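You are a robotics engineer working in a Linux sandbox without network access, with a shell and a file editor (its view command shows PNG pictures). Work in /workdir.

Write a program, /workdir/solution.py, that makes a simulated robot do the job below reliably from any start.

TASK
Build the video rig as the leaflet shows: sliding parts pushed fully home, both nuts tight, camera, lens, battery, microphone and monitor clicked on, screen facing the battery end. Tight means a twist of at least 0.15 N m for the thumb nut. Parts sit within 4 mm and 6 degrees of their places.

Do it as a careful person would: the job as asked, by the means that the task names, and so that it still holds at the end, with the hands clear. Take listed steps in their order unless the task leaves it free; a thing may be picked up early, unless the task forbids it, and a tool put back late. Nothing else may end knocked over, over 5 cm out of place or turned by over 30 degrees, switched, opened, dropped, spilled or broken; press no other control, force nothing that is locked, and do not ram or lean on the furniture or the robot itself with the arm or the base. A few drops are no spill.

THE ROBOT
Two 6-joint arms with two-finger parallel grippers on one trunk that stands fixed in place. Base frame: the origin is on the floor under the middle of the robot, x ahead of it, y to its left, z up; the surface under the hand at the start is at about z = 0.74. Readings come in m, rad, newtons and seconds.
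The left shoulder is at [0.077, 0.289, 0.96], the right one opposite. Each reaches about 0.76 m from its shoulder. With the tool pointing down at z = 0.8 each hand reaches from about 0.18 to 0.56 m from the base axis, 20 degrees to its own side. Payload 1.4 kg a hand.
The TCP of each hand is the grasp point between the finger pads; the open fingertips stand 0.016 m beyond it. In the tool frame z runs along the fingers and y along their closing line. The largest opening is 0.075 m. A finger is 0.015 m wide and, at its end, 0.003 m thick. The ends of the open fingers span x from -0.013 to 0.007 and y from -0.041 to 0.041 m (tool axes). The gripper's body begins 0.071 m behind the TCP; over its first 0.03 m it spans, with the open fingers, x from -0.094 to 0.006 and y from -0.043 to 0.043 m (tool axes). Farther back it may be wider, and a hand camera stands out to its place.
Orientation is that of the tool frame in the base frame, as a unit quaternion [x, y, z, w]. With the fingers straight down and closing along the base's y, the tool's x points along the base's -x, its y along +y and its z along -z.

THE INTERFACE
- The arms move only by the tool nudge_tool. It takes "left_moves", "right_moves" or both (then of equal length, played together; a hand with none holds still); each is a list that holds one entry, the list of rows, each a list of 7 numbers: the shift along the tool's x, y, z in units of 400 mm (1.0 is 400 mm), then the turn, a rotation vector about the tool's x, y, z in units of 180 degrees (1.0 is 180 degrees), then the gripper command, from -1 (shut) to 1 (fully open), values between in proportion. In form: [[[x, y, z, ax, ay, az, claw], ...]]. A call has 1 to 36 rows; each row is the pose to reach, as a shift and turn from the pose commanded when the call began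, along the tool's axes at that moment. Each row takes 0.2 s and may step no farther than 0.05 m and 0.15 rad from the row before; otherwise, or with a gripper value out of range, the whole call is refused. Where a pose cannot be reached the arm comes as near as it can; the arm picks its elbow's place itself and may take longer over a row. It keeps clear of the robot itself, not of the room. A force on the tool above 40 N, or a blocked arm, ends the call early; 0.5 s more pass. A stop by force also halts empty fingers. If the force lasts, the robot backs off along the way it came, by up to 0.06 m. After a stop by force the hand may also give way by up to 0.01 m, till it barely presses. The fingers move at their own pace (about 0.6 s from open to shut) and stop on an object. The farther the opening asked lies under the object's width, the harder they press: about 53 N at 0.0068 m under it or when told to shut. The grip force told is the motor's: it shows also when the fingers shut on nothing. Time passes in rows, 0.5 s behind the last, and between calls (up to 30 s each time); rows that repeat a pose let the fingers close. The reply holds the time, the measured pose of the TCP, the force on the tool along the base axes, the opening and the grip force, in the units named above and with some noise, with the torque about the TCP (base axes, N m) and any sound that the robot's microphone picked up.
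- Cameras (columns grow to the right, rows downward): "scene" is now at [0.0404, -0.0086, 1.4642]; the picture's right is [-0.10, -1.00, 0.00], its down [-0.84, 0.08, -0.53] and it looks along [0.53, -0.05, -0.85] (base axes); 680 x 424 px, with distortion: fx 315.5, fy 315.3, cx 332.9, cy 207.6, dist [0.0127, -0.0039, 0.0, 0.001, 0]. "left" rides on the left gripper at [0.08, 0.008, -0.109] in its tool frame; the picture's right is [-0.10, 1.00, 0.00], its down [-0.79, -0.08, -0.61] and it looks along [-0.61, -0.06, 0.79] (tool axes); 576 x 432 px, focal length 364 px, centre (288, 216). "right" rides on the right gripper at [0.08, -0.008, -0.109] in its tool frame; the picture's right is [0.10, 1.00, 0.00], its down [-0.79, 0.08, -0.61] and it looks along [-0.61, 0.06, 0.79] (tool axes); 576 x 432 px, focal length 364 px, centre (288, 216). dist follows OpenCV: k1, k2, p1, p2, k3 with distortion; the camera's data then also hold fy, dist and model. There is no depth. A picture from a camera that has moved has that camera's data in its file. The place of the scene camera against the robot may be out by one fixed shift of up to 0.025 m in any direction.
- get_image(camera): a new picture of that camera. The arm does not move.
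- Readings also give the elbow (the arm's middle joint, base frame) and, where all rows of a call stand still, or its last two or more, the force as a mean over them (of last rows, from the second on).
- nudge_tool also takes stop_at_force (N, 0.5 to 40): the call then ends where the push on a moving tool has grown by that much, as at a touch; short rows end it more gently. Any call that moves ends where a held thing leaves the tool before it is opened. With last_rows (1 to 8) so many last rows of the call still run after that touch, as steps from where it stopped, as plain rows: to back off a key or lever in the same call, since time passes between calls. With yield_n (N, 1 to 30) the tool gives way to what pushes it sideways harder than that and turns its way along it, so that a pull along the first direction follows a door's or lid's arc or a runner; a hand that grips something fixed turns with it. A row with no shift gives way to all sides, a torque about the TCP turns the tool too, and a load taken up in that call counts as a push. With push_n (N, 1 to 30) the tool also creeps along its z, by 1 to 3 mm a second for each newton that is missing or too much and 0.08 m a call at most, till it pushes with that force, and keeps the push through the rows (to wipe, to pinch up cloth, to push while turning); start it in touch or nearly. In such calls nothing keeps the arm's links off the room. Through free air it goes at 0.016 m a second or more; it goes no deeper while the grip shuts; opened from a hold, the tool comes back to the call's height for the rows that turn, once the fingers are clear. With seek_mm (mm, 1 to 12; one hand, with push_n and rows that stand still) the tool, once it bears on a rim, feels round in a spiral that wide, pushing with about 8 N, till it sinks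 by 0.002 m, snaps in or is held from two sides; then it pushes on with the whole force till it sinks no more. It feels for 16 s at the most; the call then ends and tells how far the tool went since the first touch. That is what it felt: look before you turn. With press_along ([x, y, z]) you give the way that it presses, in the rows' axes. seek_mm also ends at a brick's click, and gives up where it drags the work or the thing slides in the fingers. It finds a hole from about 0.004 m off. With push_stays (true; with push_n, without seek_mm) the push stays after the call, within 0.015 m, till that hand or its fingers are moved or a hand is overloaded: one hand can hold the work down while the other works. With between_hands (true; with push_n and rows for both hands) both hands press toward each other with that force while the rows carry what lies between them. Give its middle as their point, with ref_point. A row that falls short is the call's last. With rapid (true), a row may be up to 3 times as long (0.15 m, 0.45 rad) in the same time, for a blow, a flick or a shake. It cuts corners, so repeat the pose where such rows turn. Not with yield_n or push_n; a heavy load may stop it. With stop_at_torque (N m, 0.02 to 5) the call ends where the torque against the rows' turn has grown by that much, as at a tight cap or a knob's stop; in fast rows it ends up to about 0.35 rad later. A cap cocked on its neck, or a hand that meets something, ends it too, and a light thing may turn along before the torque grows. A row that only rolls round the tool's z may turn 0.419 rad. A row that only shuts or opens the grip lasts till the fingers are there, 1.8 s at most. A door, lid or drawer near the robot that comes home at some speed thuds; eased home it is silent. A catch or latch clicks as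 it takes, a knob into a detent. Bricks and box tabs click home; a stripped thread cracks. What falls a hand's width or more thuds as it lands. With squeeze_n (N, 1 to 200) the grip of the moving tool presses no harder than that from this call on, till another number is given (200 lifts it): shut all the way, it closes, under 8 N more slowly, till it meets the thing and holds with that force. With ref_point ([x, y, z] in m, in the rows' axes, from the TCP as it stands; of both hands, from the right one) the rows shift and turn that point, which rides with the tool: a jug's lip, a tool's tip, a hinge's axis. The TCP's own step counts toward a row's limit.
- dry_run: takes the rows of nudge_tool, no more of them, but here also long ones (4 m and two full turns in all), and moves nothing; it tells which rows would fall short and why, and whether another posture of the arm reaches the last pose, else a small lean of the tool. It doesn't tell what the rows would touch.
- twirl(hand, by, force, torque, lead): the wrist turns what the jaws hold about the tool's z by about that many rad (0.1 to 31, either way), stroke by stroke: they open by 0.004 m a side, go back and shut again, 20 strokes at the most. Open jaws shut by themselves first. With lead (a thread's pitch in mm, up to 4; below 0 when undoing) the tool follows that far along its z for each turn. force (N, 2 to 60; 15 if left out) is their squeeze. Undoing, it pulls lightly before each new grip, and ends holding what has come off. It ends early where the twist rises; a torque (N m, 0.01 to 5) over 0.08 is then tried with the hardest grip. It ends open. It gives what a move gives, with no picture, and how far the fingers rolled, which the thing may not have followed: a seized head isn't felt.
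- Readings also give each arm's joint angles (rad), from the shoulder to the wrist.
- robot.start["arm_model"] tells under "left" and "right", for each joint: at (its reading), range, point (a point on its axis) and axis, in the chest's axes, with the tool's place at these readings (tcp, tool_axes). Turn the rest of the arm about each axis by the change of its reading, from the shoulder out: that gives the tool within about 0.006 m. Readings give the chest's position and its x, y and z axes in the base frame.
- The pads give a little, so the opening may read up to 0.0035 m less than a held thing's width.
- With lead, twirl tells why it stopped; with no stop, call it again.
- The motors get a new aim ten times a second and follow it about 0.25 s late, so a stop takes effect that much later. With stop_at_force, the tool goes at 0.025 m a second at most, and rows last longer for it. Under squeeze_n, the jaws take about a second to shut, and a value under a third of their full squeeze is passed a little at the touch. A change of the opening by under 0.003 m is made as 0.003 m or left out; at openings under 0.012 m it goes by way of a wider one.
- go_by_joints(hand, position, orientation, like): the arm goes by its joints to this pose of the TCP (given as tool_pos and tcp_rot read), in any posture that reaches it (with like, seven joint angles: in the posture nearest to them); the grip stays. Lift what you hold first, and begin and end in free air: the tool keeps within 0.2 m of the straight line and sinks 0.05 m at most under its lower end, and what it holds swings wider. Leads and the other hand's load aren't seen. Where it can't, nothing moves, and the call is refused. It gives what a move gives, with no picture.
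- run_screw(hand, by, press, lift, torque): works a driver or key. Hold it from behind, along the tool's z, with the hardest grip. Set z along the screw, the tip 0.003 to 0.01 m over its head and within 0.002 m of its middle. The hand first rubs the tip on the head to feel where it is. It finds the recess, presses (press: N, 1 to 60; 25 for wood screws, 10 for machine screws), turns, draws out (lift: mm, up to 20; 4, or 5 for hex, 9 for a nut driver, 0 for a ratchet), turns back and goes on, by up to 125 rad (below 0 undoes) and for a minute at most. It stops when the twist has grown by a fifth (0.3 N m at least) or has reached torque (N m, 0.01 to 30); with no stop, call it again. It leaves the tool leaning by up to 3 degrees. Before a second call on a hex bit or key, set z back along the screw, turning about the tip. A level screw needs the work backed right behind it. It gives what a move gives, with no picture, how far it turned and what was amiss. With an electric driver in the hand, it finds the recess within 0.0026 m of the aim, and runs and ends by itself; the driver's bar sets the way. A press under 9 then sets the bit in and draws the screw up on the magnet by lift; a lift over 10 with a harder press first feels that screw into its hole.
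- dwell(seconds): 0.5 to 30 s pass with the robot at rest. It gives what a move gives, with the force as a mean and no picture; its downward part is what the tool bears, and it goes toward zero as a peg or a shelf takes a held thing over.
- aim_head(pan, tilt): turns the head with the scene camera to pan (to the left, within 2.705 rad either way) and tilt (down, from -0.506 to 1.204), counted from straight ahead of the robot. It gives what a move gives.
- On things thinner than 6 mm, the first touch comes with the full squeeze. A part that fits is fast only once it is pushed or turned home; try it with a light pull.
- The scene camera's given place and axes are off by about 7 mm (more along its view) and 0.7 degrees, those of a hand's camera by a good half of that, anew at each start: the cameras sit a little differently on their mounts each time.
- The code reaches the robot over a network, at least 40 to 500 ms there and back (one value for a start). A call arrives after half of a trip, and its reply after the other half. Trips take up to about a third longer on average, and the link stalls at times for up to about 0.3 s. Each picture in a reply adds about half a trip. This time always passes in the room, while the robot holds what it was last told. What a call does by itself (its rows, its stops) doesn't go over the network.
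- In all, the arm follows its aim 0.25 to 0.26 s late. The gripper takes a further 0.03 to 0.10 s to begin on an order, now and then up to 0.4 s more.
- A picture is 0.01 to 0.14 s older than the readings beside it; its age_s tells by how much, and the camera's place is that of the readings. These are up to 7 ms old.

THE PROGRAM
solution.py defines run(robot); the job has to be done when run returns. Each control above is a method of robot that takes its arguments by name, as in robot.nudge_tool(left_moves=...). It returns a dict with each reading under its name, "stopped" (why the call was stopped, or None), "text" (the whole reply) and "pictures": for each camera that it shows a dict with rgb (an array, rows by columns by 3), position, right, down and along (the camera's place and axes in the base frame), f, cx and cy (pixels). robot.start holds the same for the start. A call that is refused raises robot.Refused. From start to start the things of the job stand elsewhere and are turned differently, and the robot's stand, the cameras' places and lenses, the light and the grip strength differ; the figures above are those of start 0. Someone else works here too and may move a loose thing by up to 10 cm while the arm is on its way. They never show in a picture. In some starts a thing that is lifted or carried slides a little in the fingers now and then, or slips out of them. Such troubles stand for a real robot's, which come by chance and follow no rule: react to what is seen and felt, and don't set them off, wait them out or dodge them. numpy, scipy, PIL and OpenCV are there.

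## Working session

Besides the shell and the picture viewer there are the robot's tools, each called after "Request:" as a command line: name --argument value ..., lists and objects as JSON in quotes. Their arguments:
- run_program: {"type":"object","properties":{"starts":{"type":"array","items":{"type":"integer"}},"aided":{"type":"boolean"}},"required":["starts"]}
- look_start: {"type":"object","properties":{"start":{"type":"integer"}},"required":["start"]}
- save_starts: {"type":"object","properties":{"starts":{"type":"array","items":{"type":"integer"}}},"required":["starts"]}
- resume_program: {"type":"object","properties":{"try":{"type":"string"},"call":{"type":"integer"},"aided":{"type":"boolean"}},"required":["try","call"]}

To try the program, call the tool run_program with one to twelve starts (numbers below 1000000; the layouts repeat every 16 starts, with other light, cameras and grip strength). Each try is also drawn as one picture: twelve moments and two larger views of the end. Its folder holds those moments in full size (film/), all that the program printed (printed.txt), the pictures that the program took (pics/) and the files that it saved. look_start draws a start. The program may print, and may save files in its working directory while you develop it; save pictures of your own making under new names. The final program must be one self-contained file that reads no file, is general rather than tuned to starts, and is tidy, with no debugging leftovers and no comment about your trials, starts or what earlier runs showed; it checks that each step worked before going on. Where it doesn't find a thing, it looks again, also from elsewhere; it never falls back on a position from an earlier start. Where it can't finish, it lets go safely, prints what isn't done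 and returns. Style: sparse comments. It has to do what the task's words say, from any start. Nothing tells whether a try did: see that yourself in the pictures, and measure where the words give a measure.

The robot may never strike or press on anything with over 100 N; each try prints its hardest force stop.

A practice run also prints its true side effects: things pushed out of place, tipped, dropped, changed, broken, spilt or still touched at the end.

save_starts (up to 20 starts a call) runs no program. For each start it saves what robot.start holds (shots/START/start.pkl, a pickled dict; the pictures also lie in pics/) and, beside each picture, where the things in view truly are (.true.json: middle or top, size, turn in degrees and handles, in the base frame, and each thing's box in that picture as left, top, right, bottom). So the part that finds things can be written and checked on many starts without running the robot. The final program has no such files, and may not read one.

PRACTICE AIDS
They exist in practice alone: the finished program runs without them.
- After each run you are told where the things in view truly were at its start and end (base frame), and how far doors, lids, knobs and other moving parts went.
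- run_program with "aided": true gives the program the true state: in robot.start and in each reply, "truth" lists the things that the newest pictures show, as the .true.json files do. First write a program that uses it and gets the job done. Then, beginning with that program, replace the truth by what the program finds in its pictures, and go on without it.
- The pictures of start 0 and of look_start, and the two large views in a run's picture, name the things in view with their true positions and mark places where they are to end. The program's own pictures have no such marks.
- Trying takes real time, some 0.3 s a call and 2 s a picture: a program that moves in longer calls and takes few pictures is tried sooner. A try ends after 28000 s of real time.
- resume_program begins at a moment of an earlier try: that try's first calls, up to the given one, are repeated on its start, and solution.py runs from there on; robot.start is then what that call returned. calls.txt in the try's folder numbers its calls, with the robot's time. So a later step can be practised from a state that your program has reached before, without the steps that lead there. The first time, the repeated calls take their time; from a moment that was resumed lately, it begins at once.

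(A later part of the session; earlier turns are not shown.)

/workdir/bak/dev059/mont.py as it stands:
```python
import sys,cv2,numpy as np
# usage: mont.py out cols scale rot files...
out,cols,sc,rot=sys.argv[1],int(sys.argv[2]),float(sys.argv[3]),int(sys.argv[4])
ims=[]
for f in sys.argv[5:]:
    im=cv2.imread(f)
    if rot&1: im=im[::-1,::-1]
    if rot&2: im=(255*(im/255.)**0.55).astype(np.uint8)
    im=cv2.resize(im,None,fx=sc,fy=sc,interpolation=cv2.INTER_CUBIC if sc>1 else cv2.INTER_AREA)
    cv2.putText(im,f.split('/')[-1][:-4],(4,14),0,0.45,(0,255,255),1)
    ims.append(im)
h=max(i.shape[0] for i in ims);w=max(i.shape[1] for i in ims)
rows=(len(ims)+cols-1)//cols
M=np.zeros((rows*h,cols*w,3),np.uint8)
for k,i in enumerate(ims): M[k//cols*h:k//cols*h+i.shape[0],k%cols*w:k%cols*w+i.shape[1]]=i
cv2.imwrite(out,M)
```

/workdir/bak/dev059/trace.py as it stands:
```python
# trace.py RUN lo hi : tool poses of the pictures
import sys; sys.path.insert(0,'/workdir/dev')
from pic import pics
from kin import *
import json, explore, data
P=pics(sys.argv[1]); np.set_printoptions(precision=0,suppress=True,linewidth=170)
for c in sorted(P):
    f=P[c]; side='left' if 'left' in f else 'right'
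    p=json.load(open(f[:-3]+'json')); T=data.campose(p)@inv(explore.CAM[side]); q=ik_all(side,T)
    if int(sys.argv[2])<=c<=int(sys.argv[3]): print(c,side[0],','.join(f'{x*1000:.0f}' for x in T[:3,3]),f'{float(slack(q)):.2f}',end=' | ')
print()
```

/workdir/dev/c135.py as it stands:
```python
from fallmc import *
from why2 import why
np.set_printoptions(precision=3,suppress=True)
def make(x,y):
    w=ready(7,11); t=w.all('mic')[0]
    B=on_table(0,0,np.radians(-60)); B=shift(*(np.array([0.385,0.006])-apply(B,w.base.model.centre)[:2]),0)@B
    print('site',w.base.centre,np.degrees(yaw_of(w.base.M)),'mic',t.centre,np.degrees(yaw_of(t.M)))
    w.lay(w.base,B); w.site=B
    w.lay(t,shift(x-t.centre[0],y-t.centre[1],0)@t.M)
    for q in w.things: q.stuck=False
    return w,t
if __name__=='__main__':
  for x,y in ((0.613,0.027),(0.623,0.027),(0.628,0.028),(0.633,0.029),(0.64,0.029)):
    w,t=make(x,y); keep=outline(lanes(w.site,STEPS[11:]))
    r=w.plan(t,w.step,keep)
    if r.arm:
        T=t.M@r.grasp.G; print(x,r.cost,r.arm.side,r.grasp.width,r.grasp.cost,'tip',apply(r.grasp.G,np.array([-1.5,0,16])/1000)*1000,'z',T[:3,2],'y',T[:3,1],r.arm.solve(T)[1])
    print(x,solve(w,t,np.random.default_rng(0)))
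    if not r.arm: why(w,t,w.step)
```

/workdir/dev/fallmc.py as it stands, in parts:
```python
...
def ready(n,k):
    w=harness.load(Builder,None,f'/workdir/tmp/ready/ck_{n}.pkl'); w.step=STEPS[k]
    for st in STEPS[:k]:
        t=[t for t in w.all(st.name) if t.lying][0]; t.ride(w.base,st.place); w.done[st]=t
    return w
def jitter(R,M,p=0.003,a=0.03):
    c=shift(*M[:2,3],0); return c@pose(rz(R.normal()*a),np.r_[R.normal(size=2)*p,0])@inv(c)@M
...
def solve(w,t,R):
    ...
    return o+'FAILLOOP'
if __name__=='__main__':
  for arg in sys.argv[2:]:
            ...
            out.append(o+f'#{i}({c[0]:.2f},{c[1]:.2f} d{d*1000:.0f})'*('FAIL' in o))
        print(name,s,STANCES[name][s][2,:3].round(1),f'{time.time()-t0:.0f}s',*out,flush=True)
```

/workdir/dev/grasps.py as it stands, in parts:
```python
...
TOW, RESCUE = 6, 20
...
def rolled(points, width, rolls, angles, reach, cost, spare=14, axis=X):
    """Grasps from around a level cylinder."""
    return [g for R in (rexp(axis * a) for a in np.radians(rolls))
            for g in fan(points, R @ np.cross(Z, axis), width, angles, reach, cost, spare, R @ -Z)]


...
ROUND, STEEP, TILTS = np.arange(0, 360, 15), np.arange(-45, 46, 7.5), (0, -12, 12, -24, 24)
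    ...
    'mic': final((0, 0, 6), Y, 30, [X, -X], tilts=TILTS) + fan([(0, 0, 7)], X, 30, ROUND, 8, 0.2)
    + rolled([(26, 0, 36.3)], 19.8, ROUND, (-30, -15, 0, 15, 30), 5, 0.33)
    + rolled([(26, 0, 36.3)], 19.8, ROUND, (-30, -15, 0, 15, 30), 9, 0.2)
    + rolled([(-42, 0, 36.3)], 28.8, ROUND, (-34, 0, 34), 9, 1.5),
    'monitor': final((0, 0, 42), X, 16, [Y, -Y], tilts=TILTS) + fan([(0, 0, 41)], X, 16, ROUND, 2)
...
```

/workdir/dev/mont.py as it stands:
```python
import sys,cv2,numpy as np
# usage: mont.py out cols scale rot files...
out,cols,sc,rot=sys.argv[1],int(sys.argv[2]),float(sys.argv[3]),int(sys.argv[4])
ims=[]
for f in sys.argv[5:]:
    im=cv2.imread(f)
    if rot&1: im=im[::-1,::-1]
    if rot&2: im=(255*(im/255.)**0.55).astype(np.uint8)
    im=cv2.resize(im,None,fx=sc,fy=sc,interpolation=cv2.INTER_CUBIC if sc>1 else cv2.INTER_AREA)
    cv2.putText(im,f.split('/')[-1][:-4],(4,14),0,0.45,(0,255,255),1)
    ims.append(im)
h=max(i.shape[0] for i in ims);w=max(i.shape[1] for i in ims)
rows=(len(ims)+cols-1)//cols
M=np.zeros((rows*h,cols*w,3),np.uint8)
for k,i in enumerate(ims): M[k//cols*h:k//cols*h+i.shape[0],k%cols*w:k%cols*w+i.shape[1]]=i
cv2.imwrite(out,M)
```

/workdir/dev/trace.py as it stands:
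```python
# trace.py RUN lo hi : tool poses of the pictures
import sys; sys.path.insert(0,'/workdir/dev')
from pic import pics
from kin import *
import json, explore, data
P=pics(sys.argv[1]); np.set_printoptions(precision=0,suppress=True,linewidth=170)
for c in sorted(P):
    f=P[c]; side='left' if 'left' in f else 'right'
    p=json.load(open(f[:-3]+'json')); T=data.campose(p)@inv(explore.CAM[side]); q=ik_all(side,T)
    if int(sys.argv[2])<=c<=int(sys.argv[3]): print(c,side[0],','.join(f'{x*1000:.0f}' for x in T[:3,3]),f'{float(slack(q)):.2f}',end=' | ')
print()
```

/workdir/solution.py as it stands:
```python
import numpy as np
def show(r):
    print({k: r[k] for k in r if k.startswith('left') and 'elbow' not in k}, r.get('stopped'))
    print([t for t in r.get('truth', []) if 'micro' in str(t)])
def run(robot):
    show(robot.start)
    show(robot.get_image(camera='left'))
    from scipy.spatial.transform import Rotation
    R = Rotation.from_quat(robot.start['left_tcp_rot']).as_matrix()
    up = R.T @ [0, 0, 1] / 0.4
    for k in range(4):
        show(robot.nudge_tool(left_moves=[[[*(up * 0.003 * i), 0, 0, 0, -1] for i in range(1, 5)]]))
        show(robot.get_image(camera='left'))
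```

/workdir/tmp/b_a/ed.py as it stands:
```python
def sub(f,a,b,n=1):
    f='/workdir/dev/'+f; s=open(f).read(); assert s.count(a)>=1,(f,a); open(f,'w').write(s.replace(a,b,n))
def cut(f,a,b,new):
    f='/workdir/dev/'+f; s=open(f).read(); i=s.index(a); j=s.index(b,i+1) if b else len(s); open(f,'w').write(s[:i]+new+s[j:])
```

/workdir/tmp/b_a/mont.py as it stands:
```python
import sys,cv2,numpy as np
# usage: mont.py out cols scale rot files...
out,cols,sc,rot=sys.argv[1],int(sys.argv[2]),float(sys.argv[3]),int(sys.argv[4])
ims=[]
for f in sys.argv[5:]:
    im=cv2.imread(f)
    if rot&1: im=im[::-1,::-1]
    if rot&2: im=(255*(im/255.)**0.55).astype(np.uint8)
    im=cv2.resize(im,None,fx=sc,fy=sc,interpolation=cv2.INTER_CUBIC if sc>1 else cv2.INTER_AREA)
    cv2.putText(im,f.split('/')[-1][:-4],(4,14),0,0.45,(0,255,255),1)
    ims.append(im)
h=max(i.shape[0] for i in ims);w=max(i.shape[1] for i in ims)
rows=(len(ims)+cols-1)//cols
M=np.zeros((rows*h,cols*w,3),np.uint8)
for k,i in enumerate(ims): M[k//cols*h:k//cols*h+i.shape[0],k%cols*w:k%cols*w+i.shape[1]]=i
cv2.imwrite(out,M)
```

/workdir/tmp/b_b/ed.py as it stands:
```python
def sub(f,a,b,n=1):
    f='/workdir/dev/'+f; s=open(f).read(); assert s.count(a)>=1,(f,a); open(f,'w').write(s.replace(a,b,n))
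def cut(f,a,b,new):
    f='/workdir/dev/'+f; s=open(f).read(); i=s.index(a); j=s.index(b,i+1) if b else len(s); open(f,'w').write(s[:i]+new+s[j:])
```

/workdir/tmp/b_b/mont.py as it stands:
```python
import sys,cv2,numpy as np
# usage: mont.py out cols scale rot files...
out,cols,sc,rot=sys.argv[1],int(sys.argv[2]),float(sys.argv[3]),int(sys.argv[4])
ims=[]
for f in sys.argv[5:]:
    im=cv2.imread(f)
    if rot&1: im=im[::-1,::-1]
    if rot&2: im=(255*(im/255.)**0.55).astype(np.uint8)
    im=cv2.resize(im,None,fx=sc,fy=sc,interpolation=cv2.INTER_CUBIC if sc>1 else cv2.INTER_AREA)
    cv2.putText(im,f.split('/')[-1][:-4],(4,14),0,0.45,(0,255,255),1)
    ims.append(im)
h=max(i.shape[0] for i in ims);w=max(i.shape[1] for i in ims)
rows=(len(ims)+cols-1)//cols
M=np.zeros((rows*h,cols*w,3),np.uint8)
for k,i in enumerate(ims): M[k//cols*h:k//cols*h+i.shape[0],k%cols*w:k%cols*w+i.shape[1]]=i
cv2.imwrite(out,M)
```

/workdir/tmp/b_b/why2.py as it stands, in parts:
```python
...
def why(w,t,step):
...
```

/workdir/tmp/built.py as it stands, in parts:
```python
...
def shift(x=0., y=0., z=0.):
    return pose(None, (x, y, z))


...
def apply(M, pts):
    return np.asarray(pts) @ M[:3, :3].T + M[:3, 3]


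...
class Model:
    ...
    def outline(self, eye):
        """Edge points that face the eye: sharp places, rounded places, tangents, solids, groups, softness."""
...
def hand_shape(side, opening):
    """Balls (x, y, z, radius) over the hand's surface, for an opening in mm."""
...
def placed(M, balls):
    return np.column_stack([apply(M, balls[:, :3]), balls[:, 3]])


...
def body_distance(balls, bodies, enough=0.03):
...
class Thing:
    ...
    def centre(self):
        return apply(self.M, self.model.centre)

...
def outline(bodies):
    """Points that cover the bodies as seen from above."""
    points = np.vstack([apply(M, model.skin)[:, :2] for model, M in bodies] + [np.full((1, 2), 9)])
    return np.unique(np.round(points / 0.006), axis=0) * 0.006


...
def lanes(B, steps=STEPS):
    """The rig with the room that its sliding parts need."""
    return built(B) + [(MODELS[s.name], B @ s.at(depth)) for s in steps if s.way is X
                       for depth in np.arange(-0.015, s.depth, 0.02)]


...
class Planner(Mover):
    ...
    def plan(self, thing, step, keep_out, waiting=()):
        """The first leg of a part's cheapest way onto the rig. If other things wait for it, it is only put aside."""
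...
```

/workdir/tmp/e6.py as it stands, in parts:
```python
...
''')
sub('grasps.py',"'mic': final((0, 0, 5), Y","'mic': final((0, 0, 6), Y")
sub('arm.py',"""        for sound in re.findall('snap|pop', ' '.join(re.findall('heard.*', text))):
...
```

```bash
cd /workdir && cp bak/solution059.py solution.py; cd runs/060_start135; head -c 1500 printed.txt; ls pics | grep png; python /workdir/dev/mont.py /workdir/tmp/m.png 2 1 0 $(ls pics/*left.png | sort -V | tail -5 | head -4)
```

```text
{'left_tool_pos': [0.621, 0.0711, 0.7583], 'left_tcp_rot': [0.588, 0.764, -0.075, 0.254], 'left_wrist_force': [-6.1, 1.7, 5.2], 'left_mean force': [-5.93, 2.55, 0.41], 'left_moment': [-0.17, 0.05, 0.01], 'left_gripper_width': 0.0189, 'left_gripper_force': 52.6, 'left_joint angles': [0.363, 1.295, 0.0, 0.691, 0.695, 1.286, -0.881], "left joints allow a turn about the tool's z of": [1.047, -0.349]} None
[{'name': 'camera microphone', 'centre': [0.625, 0.026, 0.755], 'size': [0.103, 0.03, 0.05], 'yaw': 109.0, 'tilt': 91, 'foot_top_z': [0.739, 0.771]}]
{} None
[{'name': 'camera microphone', 'centre': [0.625, 0.026, 0.755], 'size': [0.103, 0.03, 0.05], 'yaw': 109.0, 'tilt': 91, 'foot_top_z': [0.739, 0.771]}]
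{'left_tool_pos': [0.6175, 0.0731, 0.7603], 'left_tcp_rot': [0.588, 0.766, -0.078, 0.246], 'left_wrist_force': [-6.6, 1.2, -1.5], 'left_moment': [-0.05, -0.05, -0.02], 'left_gripper_width': 0.0189, 'left_gripper_force': 51.6, 'left_joint angles': [0.363, 1.293, 0.0, 0.679, 0.728, 1.286, -0.881], "left joints allow a turn about the tool's z of": [1.047, -0.349]} None
[{'name': 'camera microphone', 'centre': [0.621, 0.027, 0.755], 'size': [0.103, 0.03, 0.05], 'yaw': 109.0, 'tilt': 92, 'foot_top_z': [0.739, 0.772]}]
{} None
[{'name': 'camera microphone', 'centre': [0.621, 0.027, 0.755], 'size': [0.103, 0.03, 0.05], 'yaw': 109.0, 'tilt': 92, 'foot_top_z': [0.739, 0.772]}]
{'left_tool_pos': [0.617, 0.0731, 0.7683], 'left_tcp_rot': [0.589, 0.767, -0.078, 0.242], 'left_wrist_force': 1001_left.png
1003_left.png
1005_left.png
1007_left.png
1009_left.png
```

View /workdir/tmp/m.png

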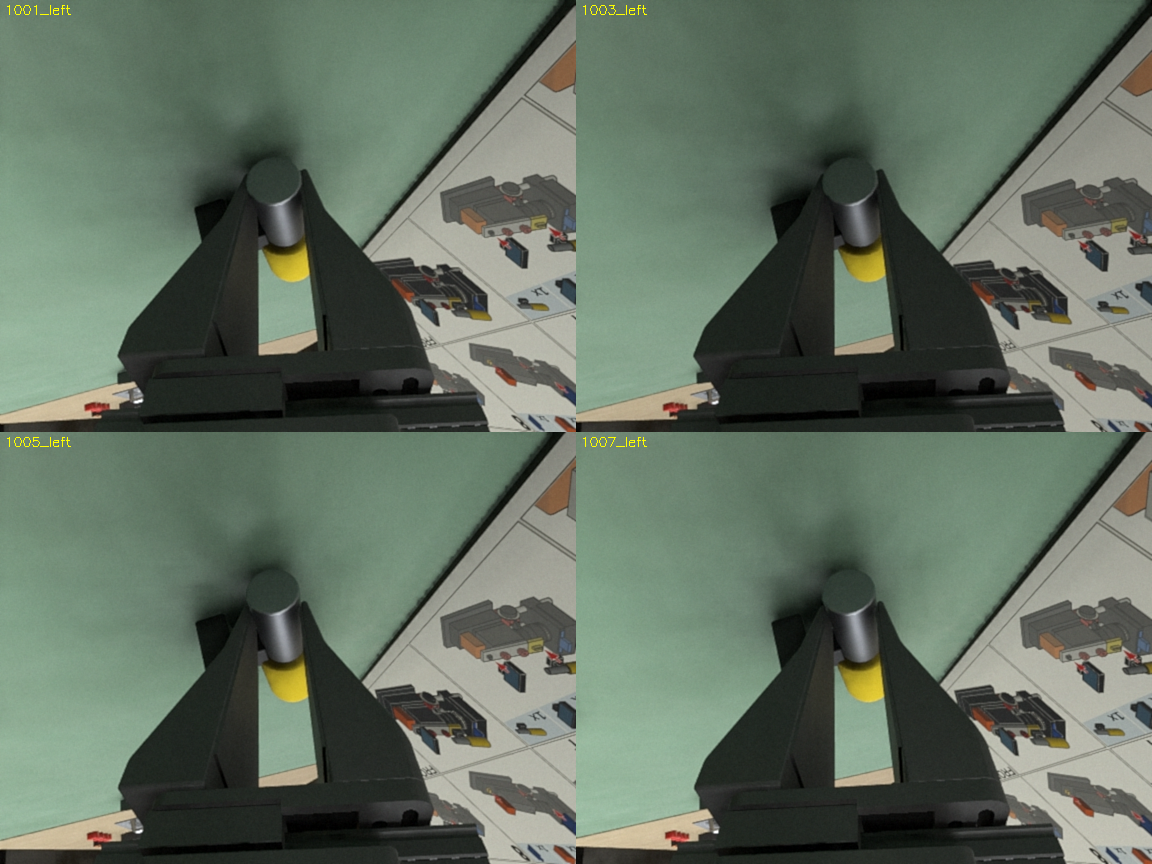

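```bash
cd /workdir/dev && export OMP_NUM_THREADS=1 OPENBLAS_NUM_THREADS=1; cat > micuse.py <<'E'
from fallmc import *
np.set_printoptions(precision=1,suppress=True)
def legs(w,t,R):
    o=''; keep=outline(lanes(w.site,STEPS[STEPS.index(w.step):]))
    for _ in range(9):
        r=w.plan(t,w.step,keep)
        if not r.arm: return o+'FAIL'
        g=r.grasp; T=r.thing.M@g.G
        o+=f'{r.arm.side[0]}{"T"*g.tows}{"" if r.thing is t else r.thing.name}(w{g.width*1000:.0f} c{g.cost:.2f} t{np.degrees(np.arccos(min(1,-T[2,2]))):.0f} room{r.arm.solve(shift(z=LIFT)@T)[1]:.2f} tot{r.cost:.1f}) '
        if r.place is None: return o
        w.lay(r.thing,jitter(R,r.place)); r.thing.visited.append(r.place)
    return o+'LOOP'
if __name__=='__main__':
  for L in map(int,sys.argv[1:]):
    w=ready(L,11); t=w.all('mic')[0]; t0=time.time()
    for q in w.things: q.stuck=False
    print(L,t.centre[:2]*100,legs(w,t,np.random.default_rng(L)),f'{time.time()-t0:.0f}s',flush=True)
E
(python micuse.py 0 1 2 3 4 5 6 7 > /tmp/a.txt &  python micuse.py 8 9 10 11 12 13 14 15 > /tmp/b.txt; wait); cat /tmp/a.txt /tmp/b.txt
```

```text
0 [43. 54.] l(w20 c0.33 t34 room0.24 tot2.3) r(w30 c0.00 t29 room0.69 tot0.1)  2s
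1 [ 60.8 -46.9] r(w20 c0.33 t34 room0.22 tot3.9) r(w20 c0.33 t34 room0.21 tot2.3) r(w30 c0.15 t17 room0.49 tot0.2)  1s
2 [ 31.9 -43.7] r(w30 c0.20 t2 room0.27 tot3.5) r(w20 c0.33 t34 room0.25 tot2.3) r(w30 c0.15 t17 room0.27 tot0.2)  1s
3 [ 65.8 -12.8] r(w29 c1.50 t34 room0.32 tot5.1) r(w20 c0.33 t34 room0.25 tot2.4) r(w30 c0.15 t17 room0.51 tot0.2)  2s
4 [ 28.4 -24.5] r(w20 c0.33 t34 room0.31 tot2.5) r(w30 c0.30 t5 room0.15 tot0.3)  1s
5 [ 63.8 -28.1] r(w20 c0.33 t34 room0.16 tot2.3) r(w30 c0.00 t29 room0.83 tot0.1)  1s
6 [ 53.4 -28.2] r(w30 c0.20 t2 room0.22 tot3.7) r(w20 c0.33 t34 room0.45 tot2.5) r(w30 c0.30 t5 room0.18 tot0.3)  2s
7 [62.3  2.7] l(w20 c0.33 t33 room0.20 tot3.8) l(w20 c0.33 t34 room0.30 tot2.3) r(w30 c0.00 t29 room0.87 tot0.1)  1s
8 [ 38. -32.] r(w20 c0.33 t34 room0.21 tot2.3) r(w30 c0.00 t29 room0.68 tot0.1)  2s
9 [57.8 -4.1] r(w20 c0.33 t34 room0.06 tot3.0) r(w30 c0.15 t17 room0.81 tot0.2)  1s
10 [ 59.  -15.7] r(w20 c0.33 t34 room0.44 tot2.3) r(w30 c0.15 t17 room0.54 tot0.2)  1s
11 [ 49.  -11.5] r(w30 c0.20 t2 room0.24 tot3.5) r(w20 c0.33 t34 room0.15 tot2.4) r(w30 c0.15 t17 room0.18 tot0.2)  1s
12 [ 53.8 -53.4] r(w30 c0.20 t13 room0.22 tot3.5) r(w20 c0.33 t34 room0.37 tot2.3) r(w30 c0.00 t29 room0.63 tot0.1)  2s
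13 [58.4 -8.5] r(w20 c0.33 t13 room0.12 tot3.9) r(w20 c0.33 t34 room0.45 tot2.3) r(w30 c0.15 t17 room0.54 tot0.2)  1s
14 [ 41.6 -19.4] r(w30 c0.20 t2 room0.64 tot3.7) r(w20 c0.33 t34 room0.35 tot2.5) r(w30 c0.30 t5 room0.41 tot0.3)  1s
15 [ 36.6 -38.1] r(w20 c0.33 t34 room0.87 tot2.5) r(w30 c0.30 t5 room0.15 tot0.3)  1s
```

```bash
cd /workdir/dev && export OMP_NUM_THREADS=1 OPENBLAS_NUM_THREADS=1; cat > micg.py <<'E'
from fallmc import *
own=[(MODELS['mic'],np.eye(4))]
def fits(g,side='right'):
    shut, wide = (hand_shape(side, round(1000 * w)) for w in (g.width + 0.003, g.opening))
    poses = [(g.entry @ shift(z=-back), wide) for back in (0, 0.012, 0.03)] + [(g.G, shut)]
    return min(body_distance(placed(M, balls), own) for M, balls in poses)
for roll in np.arange(-120,-44,7.5):
  for tilt in (-45,-30,-15,0,15,30,45):
    o=[]
    for reach in (5,7,8,9):
        for g in rolled([(26,0,36.3)],19.8,[roll],[tilt],reach,0):
            b=hand_shape('right',round(1000*g.opening)); ok=''
            for k,S in enumerate(STANCES['mic']):
                T=S@g.G; low=(apply(T,b[:,:3])[:,2]-1.4*b[:,3]).min(); wrist=T[2,3]-T[2,:3]@HAND
                if low>0.0012 and T[2,2]<-0.2 and wrist>0.11: ok+=f'{k}'+(f'({low*1000:.0f})' if low<0.006 else '')
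            o.append((ok or '-') if fits(g)>0.0004 else 'x')
        o.append('|')
    print(roll,tilt,*o)
E
python micg.py; grep -n "def settle" -A32 arm.py
```

```text
-120.0 -45 x x | x x | x x | x x |
-120.0 -30 x x | x x | x x | x x |
-120.0 -15 x x | x x | x x | x x |
-120.0 0 - x | - x | - x | - x |
-120.0 15 - x | - x | - x | - x |
-120.0 30 - x | - x | - x | - x |
-120.0 45 - - | - - | - - | - - |
-112.5 -45 x x | x x | x x | x x |
-112.5 -30 x x | x x | x x | x x |
-112.5 -15 x x | x x | x x | x x |
-112.5 0 1(3) x | - x | - x | - x |
-112.5 15 1(2) x | - x | - x | - x |
-112.5 30 1(3) 1(3) | - - | - x | - x |
-112.5 45 - 1(3) | - 1(2) | - - | - - |
-105.0 -45 x x | x x | x x | x x |
-105.0 -30 x x | x x | x x | x x |
-105.0 -15 x x | x x | x x | x x |
-105.0 0 1(5) x | 1(3) x | 1(2) x | - x |
-105.0 15 1(5) x | 1(3) x | 1(2) x | - x |
-105.0 30 1(5) 1(5) | 1(3) 1(3) | 1(2) x | 1(1) x |
-105.0 45 - 1(5) | - 1(4) | - 1(3) | - 1(3) |
-97.5 -45 x x | x x | x x | x x |
-97.5 -30 x x | x x | x x | x x |
-97.5 -15 x x | x x | x x | x x |
-97.5 0 1 x | 1(5) x | 1(4) x | 1(3) x |
-97.5 15 1 x | 1(5) x | 1(4) x | 1(3) x |
-97.5 30 1 1 | 1(6) 1(6) | 1(5) 1(5) | 1(4) x |
-97.5 45 3 1 | 3 1 | 3 1(6) | 3 1(5) |
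-90.0 -45 x x | x x | x x | x x |
-90.0 -30 x x | x x | x x | x x |
-90.0 -15 1 x | x x | x x | x x |
-90.0 0 1 1 | 1 1 | 1(6) 1(6) | 1(5) 1(5) |
-90.0 15 1 1 | 1 1 | 1(6) 1(6) | 1(5) 1(5) |
-90.0 30 13 1 | 13 1 | 13 1 | 1(5)3 1(5) |
-90.0 45 3 1 | 3 1 | 3 1 | 3 1 |
-82.5 -45 1 x | x x | x x | x x |
-82.5 -30 1 x | 1(4) x | 1(4) x | 1(3) x |
-82.5 -15 1 1 | 1(4) 1(4) | 1(3) 1(3) | 1(2) 1(2) |
-82.5 0 1 1 | 1(4) 1(4) | 1(3) 1(3) | 1(2) 1(2) |
-82.5 15 13 1 | 1(4)3 1(4) | 1(3)3 1(3) | 1(2)3 1(2) |
-82.5 30 13 1 | 1(4)3 1(4) | 1(4)3 1(4) | 1(3)3 1(3) |
-82.5 45 3 13 | 3 1(5)3 | 3 1(5)3 | 3 1(4)3 |
-75.0 -45 1(4) x | 1(3) x | 1(2) x | 1(2) x |
-75.0 -30 1(4) x | 1(2) x | 1(1) x | - x |
-75.0 -15 1(4) 1(4) | 1(2) 1(2) | - - | - - |
-75.0 0 1(4)3 1(4) | 1(2)3 1(2) | 3 - | 3 - |
-75.0 15 1(4)3 1(4) | 1(2)3 1(2) | 3 - | 3 - |
-75.0 30 1(4)3 1(4)3 | 1(2)3 1(2)3 | 1(1)3 1(1)3 | 3 3 |
-75.0 45 3 1(4)3 | 3 1(3)3 | 3 1(2)3 | 3 1(2)3 |
-67.5 -45 1(2) x | - x | - x | - x |
-67.5 -30 1(2) x | - x | - x | - x |
-67.5 -15 1(1) 1(1) | - - | - - | - - |
-67.5 0 1(2)3 1(2) | 3 - | 3 - | 3 - |
-67.5 15 1(1)3 1(1)3 | 3 3 | 3 3 | 3 3 |
-67.5 30 1(2)3 1(2)3 | 3 3 | 3 3 | 3 3 |
-67.5 45 3 1(2)3 | 3 3 | 3 3 | 3 3 |
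-60.0 -45 0 x | 0 x | 0 x | 0 x |
-60.0 -30 0 x | 0 x | 0 x | 0 x |
-60.0 -15 03 0 | 03 0 | 03 0 | 03 0 |
-60.0 0 03 03 | 03 03 | 03 03 | 03 0 |
-60.0 15 03 03 | 03 03 | 03 03 | 03 03 |
-60.0 30 3 03 | 3 03 | 3 03 | 3 03 |
-60.0 45 3 03 | 3 03 | 3 03 | 3 03 |
-52.5 -45 0 x | 0 x | 0 x | 0 x |
-52.5 -30 0 x | 0 x | 0 x | 0 x |
-52.5 -15 03 0 | 03 0 | 03 0 | 03 0 |
-52.5 0 03 03 | 03 03 | 03 03 | 03 03 |
-52.5 15 03 03 | 03 03 | 03 03 | 03 03 |
-52.5 30 03 03 | 03 03 | 03 03 | 03 03 |
-52.5 45 3 03 | 3 03 | 3 03 | 3 03 |
-45.0 -45 0 x | 0 x | 0 x | 0 x |
-45.0 -30 0 x | 0 x | 0 x | 0 x |
-45.0 -15 03 03(1) | 03 0 | 03 0 | 03 0 |
-45.0 0 03 03 | 03 03 | 03 03 | 03 03 |
-45.0 15 03 03 | 03 03 | 03 03 | 03 03 |
-45.0 30 03 03 | 03 03 | 03 03 | 03 03 |
-45.0 45 3 03 | 3 03 | 3 03 | 3 03 |
207:    def settle(self, M, within=0.0015, point=np.zeros(3)):
208-        poses = [self.goal, *line(self.goal, M, 0.015, 0.08)]
209-        self.follow(poses[1:-1] + line(poses[-2], M, 0.005), True)
210-        self.correct(within, point)
211-
212-    def lean(self, M, force, point, rows=4, wiggle=0.0, stir=()):
213-        """Aims at M and adds a force at a point of the tool. It may shake the joints, and stir through other poses."""
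214-        q, room = self.solve(M)
215-        if room < -0.05:
216-            raise Trouble(f'the {self.side} arm cannot reach')
217-        end = q + self.yield_to(q, force, point)
218-        qs = [*np.linspace(self.last, end, rows + 1)[1:], *(end + np.nan_to_num(self.solve(S)[0] - q) for S in stir)]
219-        self.goal = M
220-        self.play([p + wiggle * SHAKE * (-1) ** i for i, p in enumerate(qs + [end])] + [end] if wiggle else qs)
221-
222-    def grip(self, opening, **options):
223-        self.opening = float(np.clip(opening, 0, FULL))
224-        self.send([self.aim], **options)
225-
226-    def picture(self):
227-        return self.robot.get_image(camera=self.side)['pictures'][self.side]
228-
229-    def view(self):
230-        return HandView(self, self.picture(), self.read, self.width)
231-
232-
233-class HandView(View):
234-    """A view whose pose follows the arm's calibration."""
235-
236-    def __init__(self, arm, picture, read, width):
237-        key = round(width / 0.002)
238-        if key not in arm.blocks:
239-            arm.blocks[key] = hand_depth(picture, arm.side, key * 0.002, arm.mount)
```

```bash
cd /workdir/dev && export OMP_NUM_THREADS=1 OPENBLAS_NUM_THREADS=1; python - <<'E'
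from ed import *
sub('grasps.py',"""    + rolled([(26, 0, 36.3)], 19.8, ROUND, (-30, -15, 0, 15, 30), 5, 0.33)
    + rolled([(26, 0, 36.3)], 19.8, ROUND, (-30, -15, 0, 15, 30), 9, 0.2)
""","""    + rolled([(26, 0, 36.3)], 19.8, ROUND, (-30, -15, 0, 15, 30), 7.5, 0.33)
    + rolled([(26, 0, 36.3)], 19.8, ROUND, (-30, -15, 0, 15, 30), 9, 0.2)
    + rolled([(26, 0, 36.3)], 19.8, ROUND, (42,), 9, 1)
    + rolled([(26, 0, 36.3)], 19.8, pm(68) + pm(113), (-45, -30, -15, 0, 15, 30, 45), 5, TOW)
""")
E
(python micuse.py 0 1 2 3 4 5 6 7 > /tmp/a.txt &  python micuse.py 8 9 10 11 12 13 14 15 > /tmp/b.txt; wait); cat /tmp/a.txt /tmp/b.txt
cat > c135b.py <<'E'
from c135 import *
from micuse import legs
for x,y in ((0.623,0.027),(0.633,0.029),(0.645,0.029),(0.66,0.029),(0.675,0.029)):
    w,t=make(x,y); why(w,t,w.step); print(x,legs(w,t,np.random.default_rng(0)))
E
python c135b.py | grep -v ^site | cut -c1-220
```

```text
0 [43. 54.] l(w20 c0.33 t34 room0.24 tot2.3) r(w30 c0.00 t29 room0.69 tot0.1)  2s
1 [ 60.8 -46.9] r(w20 c0.33 t34 room0.21 tot3.9) r(w20 c0.33 t34 room0.22 tot2.3) r(w30 c0.15 t17 room0.49 tot0.2)  2s
2 [ 31.9 -43.7] r(w30 c0.20 t2 room0.27 tot3.5) r(w20 c0.33 t34 room0.25 tot2.3) r(w30 c0.15 t17 room0.26 tot0.2)  2s
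3 [ 65.8 -12.8] r(w29 c1.50 t34 room0.32 tot5.1) r(w20 c0.33 t34 room0.25 tot2.4) r(w30 c0.15 t17 room0.51 tot0.2)  2s
4 [ 28.4 -24.5] r(w20 c0.33 t34 room0.32 tot2.5) r(w30 c0.30 t5 room0.15 tot0.3)  1s
5 [ 63.8 -28.1] r(w20 c0.33 t34 room0.16 tot2.3) r(w30 c0.00 t29 room0.83 tot0.1)  1s
6 [ 53.4 -28.2] r(w30 c0.20 t2 room0.22 tot3.7) r(w20 c0.33 t34 room0.46 tot2.5) r(w30 c0.30 t5 room0.18 tot0.3)  2s
7 [62.3  2.7] l(w20 c1.00 t44 room0.34 tot4.7) l(w20 c0.33 t34 room0.30 tot2.3) l(w30 c0.00 t29 room0.63 tot0.1)  2s
8 [ 38. -32.] r(w20 c0.33 t34 room0.21 tot2.3) r(w30 c0.00 t29 room0.68 tot0.1)  2s
9 [57.8 -4.1] r(w20 c0.33 t34 room0.06 tot3.0) r(w30 c0.15 t17 room0.81 tot0.2)  2s
10 [ 59.  -15.7] r(w20 c0.33 t34 room0.44 tot2.3) r(w30 c0.15 t17 room0.54 tot0.2)  1s
11 [ 49.  -11.5] r(w30 c0.20 t2 room0.24 tot3.5) r(w20 c0.33 t34 room0.16 tot2.3) r(w30 c0.15 t17 room0.18 tot0.2)  2s
12 [ 53.8 -53.4] r(w30 c0.20 t13 room0.22 tot3.5) r(w20 c0.33 t34 room0.36 tot2.3) r(w30 c0.00 t29 room0.63 tot0.1)  2s
13 [58.4 -8.5] r(w20 c0.33 t13 room0.12 tot3.9) r(w20 c0.33 t34 room0.46 tot2.3) r(w30 c0.15 t17 room0.54 tot0.2)  2s
14 [ 41.6 -19.4] r(w30 c0.20 t2 room0.64 tot3.7) r(w20 c0.33 t34 room0.36 tot2.5) r(w30 c0.30 t5 room0.41 tot0.3)  2s
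15 [ 36.6 -38.1] r(w20 c0.33 t34 room0.87 tot2.5) r(w30 c0.30 t5 room0.15 tot0.3)  1s
  mic [623.   27.  754.7] 108 [ 0.  1. -0.] 0 {"l ['base', 'camera', 'battery']": 1, 'l reach': 54, 'l []': 3, 'l fit []': 4, "r ['base', 'battery']": 1, 'r reach': 57, 'r fit []': 5} [-0.07, 0.01] places 595 [(32, -11),
0.623 l(w20 c1.00 t44 room0.34 tot4.7) l(w20 c0.33 t34 room0.30 tot2.3) l(w30 c0.00 t29 room0.63 tot0.1) 
  mic [633.   29.  754.7] 108 [ 0.  1. -0.] 0 {"l ['base', 'battery']": 1, 'l reach': 54, 'l []': 3, 'l fit []': 4, "r ['base', 'battery']": 1, 'r reach': 57, 'r fit []': 5} [-0.09, -0.06] places 595 [(32, -11), (34, -16
0.633 l(w20 c1.00 t44 room0.30 tot4.7) l(w20 c0.33 t34 room0.30 tot2.3) l(w30 c0.00 t29 room0.63 tot0.1) 
  mic [645.   29.  754.7] 108 [ 0.  1. -0.] 0 {"l ['base', 'battery']": 1, 'l reach': 54, 'l []': 3, 'l fit []': 4, "r ['base', 'battery']": 1, 'r reach': 57, 'r fit []': 5} [-0.08, -0.06] places 595 [(32, -11), (34, -16
0.645 l(w20 c1.00 t44 room0.23 tot4.7) l(w20 c0.33 t34 room0.30 tot2.3) l(w30 c0.00 t29 room0.63 tot0.1) 
  mic [660.   29.  754.7] 108 [ 0.  1. -0.] 0 {'l reach': 55, 'l []': 3, 'l fit []': 4, 'r reach': 58, 'r fit []': 5} [-0.05, 0.01] places 595 [(32, -11), (34, -16), (34, 47), (37, -19), (39, -36), (39, 54), (40, -20), (
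0.66 l(w20 c1.00 t44 room0.13 tot4.8) l(w20 c0.33 t34 room0.30 tot2.3) l(w30 c0.00 t29 room0.63 tot0.1) 
  mic [675.   29.  754.7] 108 [ 0.  1. -0.] 0 {'l reach': 57, 'l []': 1, 'l fit []': 4, 'r reach': 58, 'r fit []': 5} [-0.07, -0.04] places 595 [(32, -11), (34, -16), (34, 47), (37, -19), (39, -36), (39, 54), (40, -20), 
0.675 lT(w20 c6.00 t49 room0.25 tot11.6) l(w30 c0.20 t43 room0.36 tot3.9) l(w20 c0.33 t34 room0.20 tot2.3) l(w30 c0.00 t29 room0.61 tot0.1) 
```

```bash
cd /workdir/dev && export OMP_NUM_THREADS=1 OPENBLAS_NUM_THREADS=1; python trace.py 059_start139 600 1000 2>&1 | tail -1; cat pic.py
```

```text
601 r 316,-118,849 0.81 | 627 r 316,-130,878 0.80 | 631 l 491,425,874 0.48 | 636 l 501,431,887 0.42 | 638 l 427,5,988 0.12 | 642 l 430,64,969 0.36 | 662 l 418,62,916 0.49 | 666 r 453,-50,871 0.12 | 670 l 398,101,933 0.36 | 672 l 381,123,887 0.84 | 676 r 448,-459,792 0.41 | 678 r 444,-464,791 0.42 | 683 r 445,-466,795 0.42 | 685 r 424,-98,915 0.18 | 689 r 355,-53,900 0.35 | 703 r 362,-57,908 0.29 | 707 r 230,-510,795 0.39 | 713 r 232,-513,795 0.39 | 716 r 376,-35,917 0.17 | 721 r 370,-33,901 0.25 | 739 r 377,-35,924 0.29 | 821 r 378,-33,923 0.27 | 825 r 294,-433,792 0.25 | 831 r 276,-419,800 0.28 | 834 r 434,-308,852 0.41 | 841 r 402,-309,835 0.28 | 844 r 198,-371,804 0.67 | 847 r 182,-463,913 0.42 | 849 r 226,-355,926 0.14 | 851 r 249,-258,929 0.14 | 854 r 194,-365,793 0.59 | 857 r 190,-359,901 0.16 | 859 r 283,-418,945 0.24 | 861 r 205,-433,906 0.23 | 864 r 194,-369,793 0.64 | 867 r 308,-245,910 0.22 | 870 r 349,-392,985 0.12 | 872 r 209,-493,919 0.29 | 875 r 194,-367,793 0.62 | 878 r 281,-316,966 0.16 | 880 r 173,-576,912 0.32 | 882 r 332,-231,937 0.33 | 885 r 205,-367,790 0.65 | 890 r 190,-367,794 0.67 | 893 r 389,-464,794 0.22 | 900 r 372,-477,788 0.28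 | 903 r 389,-464,796 0.65 | 908 r 388,-464,792 0.65 | 910 r 351,-79,919 0.30 | 915 r 344,-75,903 0.38 | 935 r 352,-77,925 0.36 | 
import sys,glob,re
def pics(run):
    d=glob.glob(f'/workdir/runs/{run}')[0]
    calls=[int(l.split()[0]) for l in open(d+'/calls.txt') if 'get_image' in l]
    P=sorted((p for p in glob.glob(d+'/pics/*.png') if '/000_' not in p),key=lambda p:int(re.findall(r'(\d+)_\w+.png',p)[0]))
    return dict(zip(calls,P))
if __name__=='__main__':
    P=pics(sys.argv[1]); print(*[P[min(P,key=lambda k:abs(k-int(c)))] for c in sys.argv[2:]])
```

```bash
cd /workdir/dev && python mont.py /workdir/tmp/m.png 3 0.75 0 $(python pic.py 059_start139 825 831 834 841 844 854 864 875 885)
```

```text
(no output)
```

View /workdir/tmp/m.png

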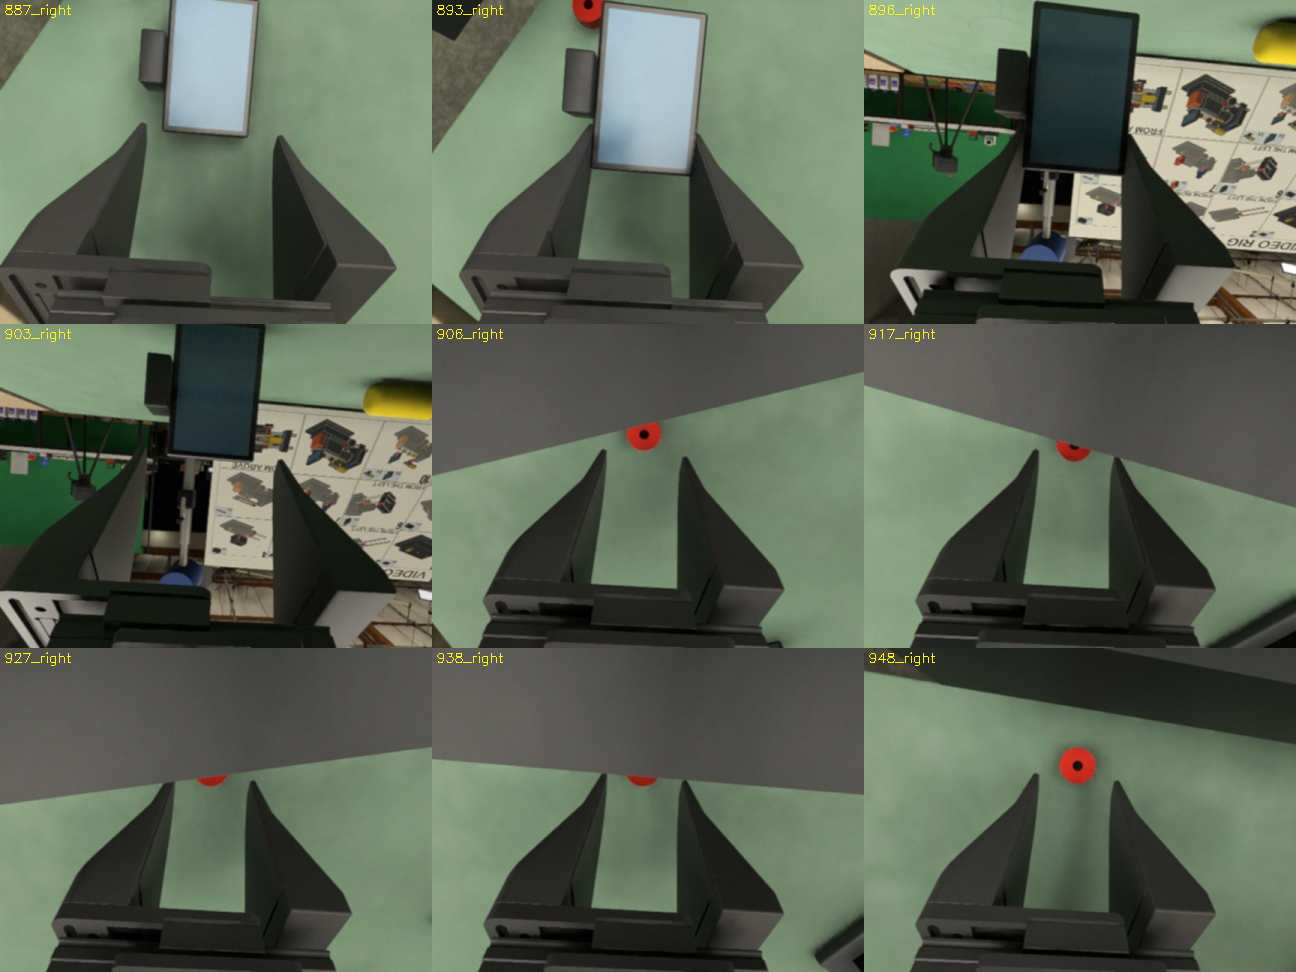

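```bash
cd /workdir/dev && export OMP_NUM_THREADS=1 OPENBLAS_NUM_THREADS=1; python trace.py 059_start136 40 330 2>&1 | tail -1;  python trace.py 059_start136 850 1130 2>&1 | tail -1
```

```text
42 l 312,50,834 0.63 | 47 l 311,50,811 0.65 | 49 l 363,498,807 0.63 | 56 l 361,498,813 0.63 | 60 l 408,-89,800 0.16 | 65 l 405,-83,798 0.15 | 68 l 530,318,802 0.39 | 75 l 526,319,793 0.39 | 80 r 552,-135,801 0.48 | 85 r 558,-130,801 0.46 | 87 r 475,-460,803 0.66 | 94 r 461,-454,796 0.66 | 98 r 261,154,793 0.30 | 103 r 255,156,793 0.29 | 105 r 299,-395,795 0.64 | 112 r 294,-403,792 0.67 | 116 l 493,85,842 0.16 | 125 l 491,64,837 0.24 | 128 l 496,62,841 0.22 | 137 l 493,38,840 0.30 | 140 l 499,48,840 0.30 | 149 l 492,18,839 0.28 | 153 r 489,3,835 0.33 | 172 r 480,-34,836 0.46 | 175 r 481,-37,840 0.27 | 192 r 478,-59,838 0.33 | 195 r 474,-65,832 0.35 | 197 r 473,-65,834 0.36 | 199 r 473,-65,835 0.35 | 216 r 469,-87,839 0.43 | 220 l 247,355,804 0.48 | 226 l 249,357,806 0.48 | 229 l 467,70,799 0.23 | 234 l 343,63,783 0.60 | 252 l 360,58,813 0.53 | 269 l 376,45,818 0.46 | 272 l 296,361,804 0.66 | 277 l 299,361,805 0.67 | 280 l 300,-69,798 0.35 | 285 l 301,20,784 0.60 | 303 l 320,12,814 0.52 | 316 l 334,-1,817 0.46 | 319 l 530,320,824 0.39 | 324 l 529,318,793 0.41 | 326 l 330,0,830 0.59 | 330 l 273,91,784 0.62 | 
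850 l 340,589,958 0.31 | 853 l 477,467,1013 0.08 | 855 l 445,285,983 0.18 | 858 r 231,-197,987 0.19 | 860 r 508,-115,1059 0.19 | 862 r 343,-399,1022 0.25 | 864 r 524,-292,1029 0.09 | 866 r 343,-542,957 0.20 | 868 r 340,-590,961 0.31 | 871 r 476,-467,1013 0.07 | 873 r 446,-285,982 0.18 | 877 r 367,-49,907 0.82 | 882 r 384,-27,920 0.83 | 885 r 371,-285,797 0.36 | 892 r 362,-299,791 0.41 | 896 r 362,-286,794 0.59 | 903 r 364,-282,794 0.59 | 905 r 400,-16,921 0.24 | 910 r 398,-22,900 0.35 | 928 r 400,-20,923 0.21 | 1008 r 399,-15,922 0.22 | 1014 l 335,166,806 0.76 | 1020 l 336,166,802 0.76 | 1023 l 289,-140,799 0.32 | 1030 l 287,-137,794 0.31 | 1036 r 287,-128,796 0.42 | 1043 r 288,-127,795 0.41 | 1045 r 437,-52,918 0.24 | 1048 r 441,-47,902 0.29 | 1067 r 438,-55,924 0.12 | 
```

```bash
cd /workdir/dev && export OMP_NUM_THREADS=1 OPENBLAS_NUM_THREADS=1; python trace.py 059_start136 740 850 2>&1 | tail -1
```

```text
741 r 295,-391,795 0.32 | 747 r 297,-390,793 0.34 | 749 r 400,-18,919 0.26 | 754 r 397,-22,900 0.34 | 773 r 397,-17,926 0.24 | 775 r 414,-178,972 0.20 | 778 l 435,77,893 0.47 | 780 l 370,66,988 0.55 | 782 l 297,-4,932 0.67 | 785 l 453,29,955 0.33 | 787 l 419,84,941 0.31 | 789 l 420,277,914 0.27 | 791 l 224,157,1001 0.21 | 794 l 448,42,1013 0.05 | 796 l 362,398,1051 0.30 | 798 l 543,352,1087 0.21 | 800 l 384,509,980 0.20 | 802 l 279,630,994 0.22 | 805 l 538,376,1047 0.16 | 807 l 462,381,955 0.33 | 810 r 220,-158,1003 0.18 | 813 r 449,-41,1013 0.05 | 815 r 361,-397,1051 0.30 | 817 r 542,-352,1088 0.21 | 819 r 383,-508,982 0.19 | 821 r 277,-627,993 0.22 | 824 r 538,-376,1047 0.16 | 826 r 462,-382,958 0.32 | 830 r 364,-57,898 0.54 | 833 r 399,-126,962 0.28 | 835 r 390,-152,987 0.16 | 837 r 199,-90,1024 0.23 | 840 l 231,195,986 0.20 | 842 l 509,115,1060 0.18 | 844 l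 344,398,1022 0.24 | 846 l 523,291,1029 0.08 | 848 l 344,542,956 0.20 | 850 l 340,589,958 0.31 | 
```

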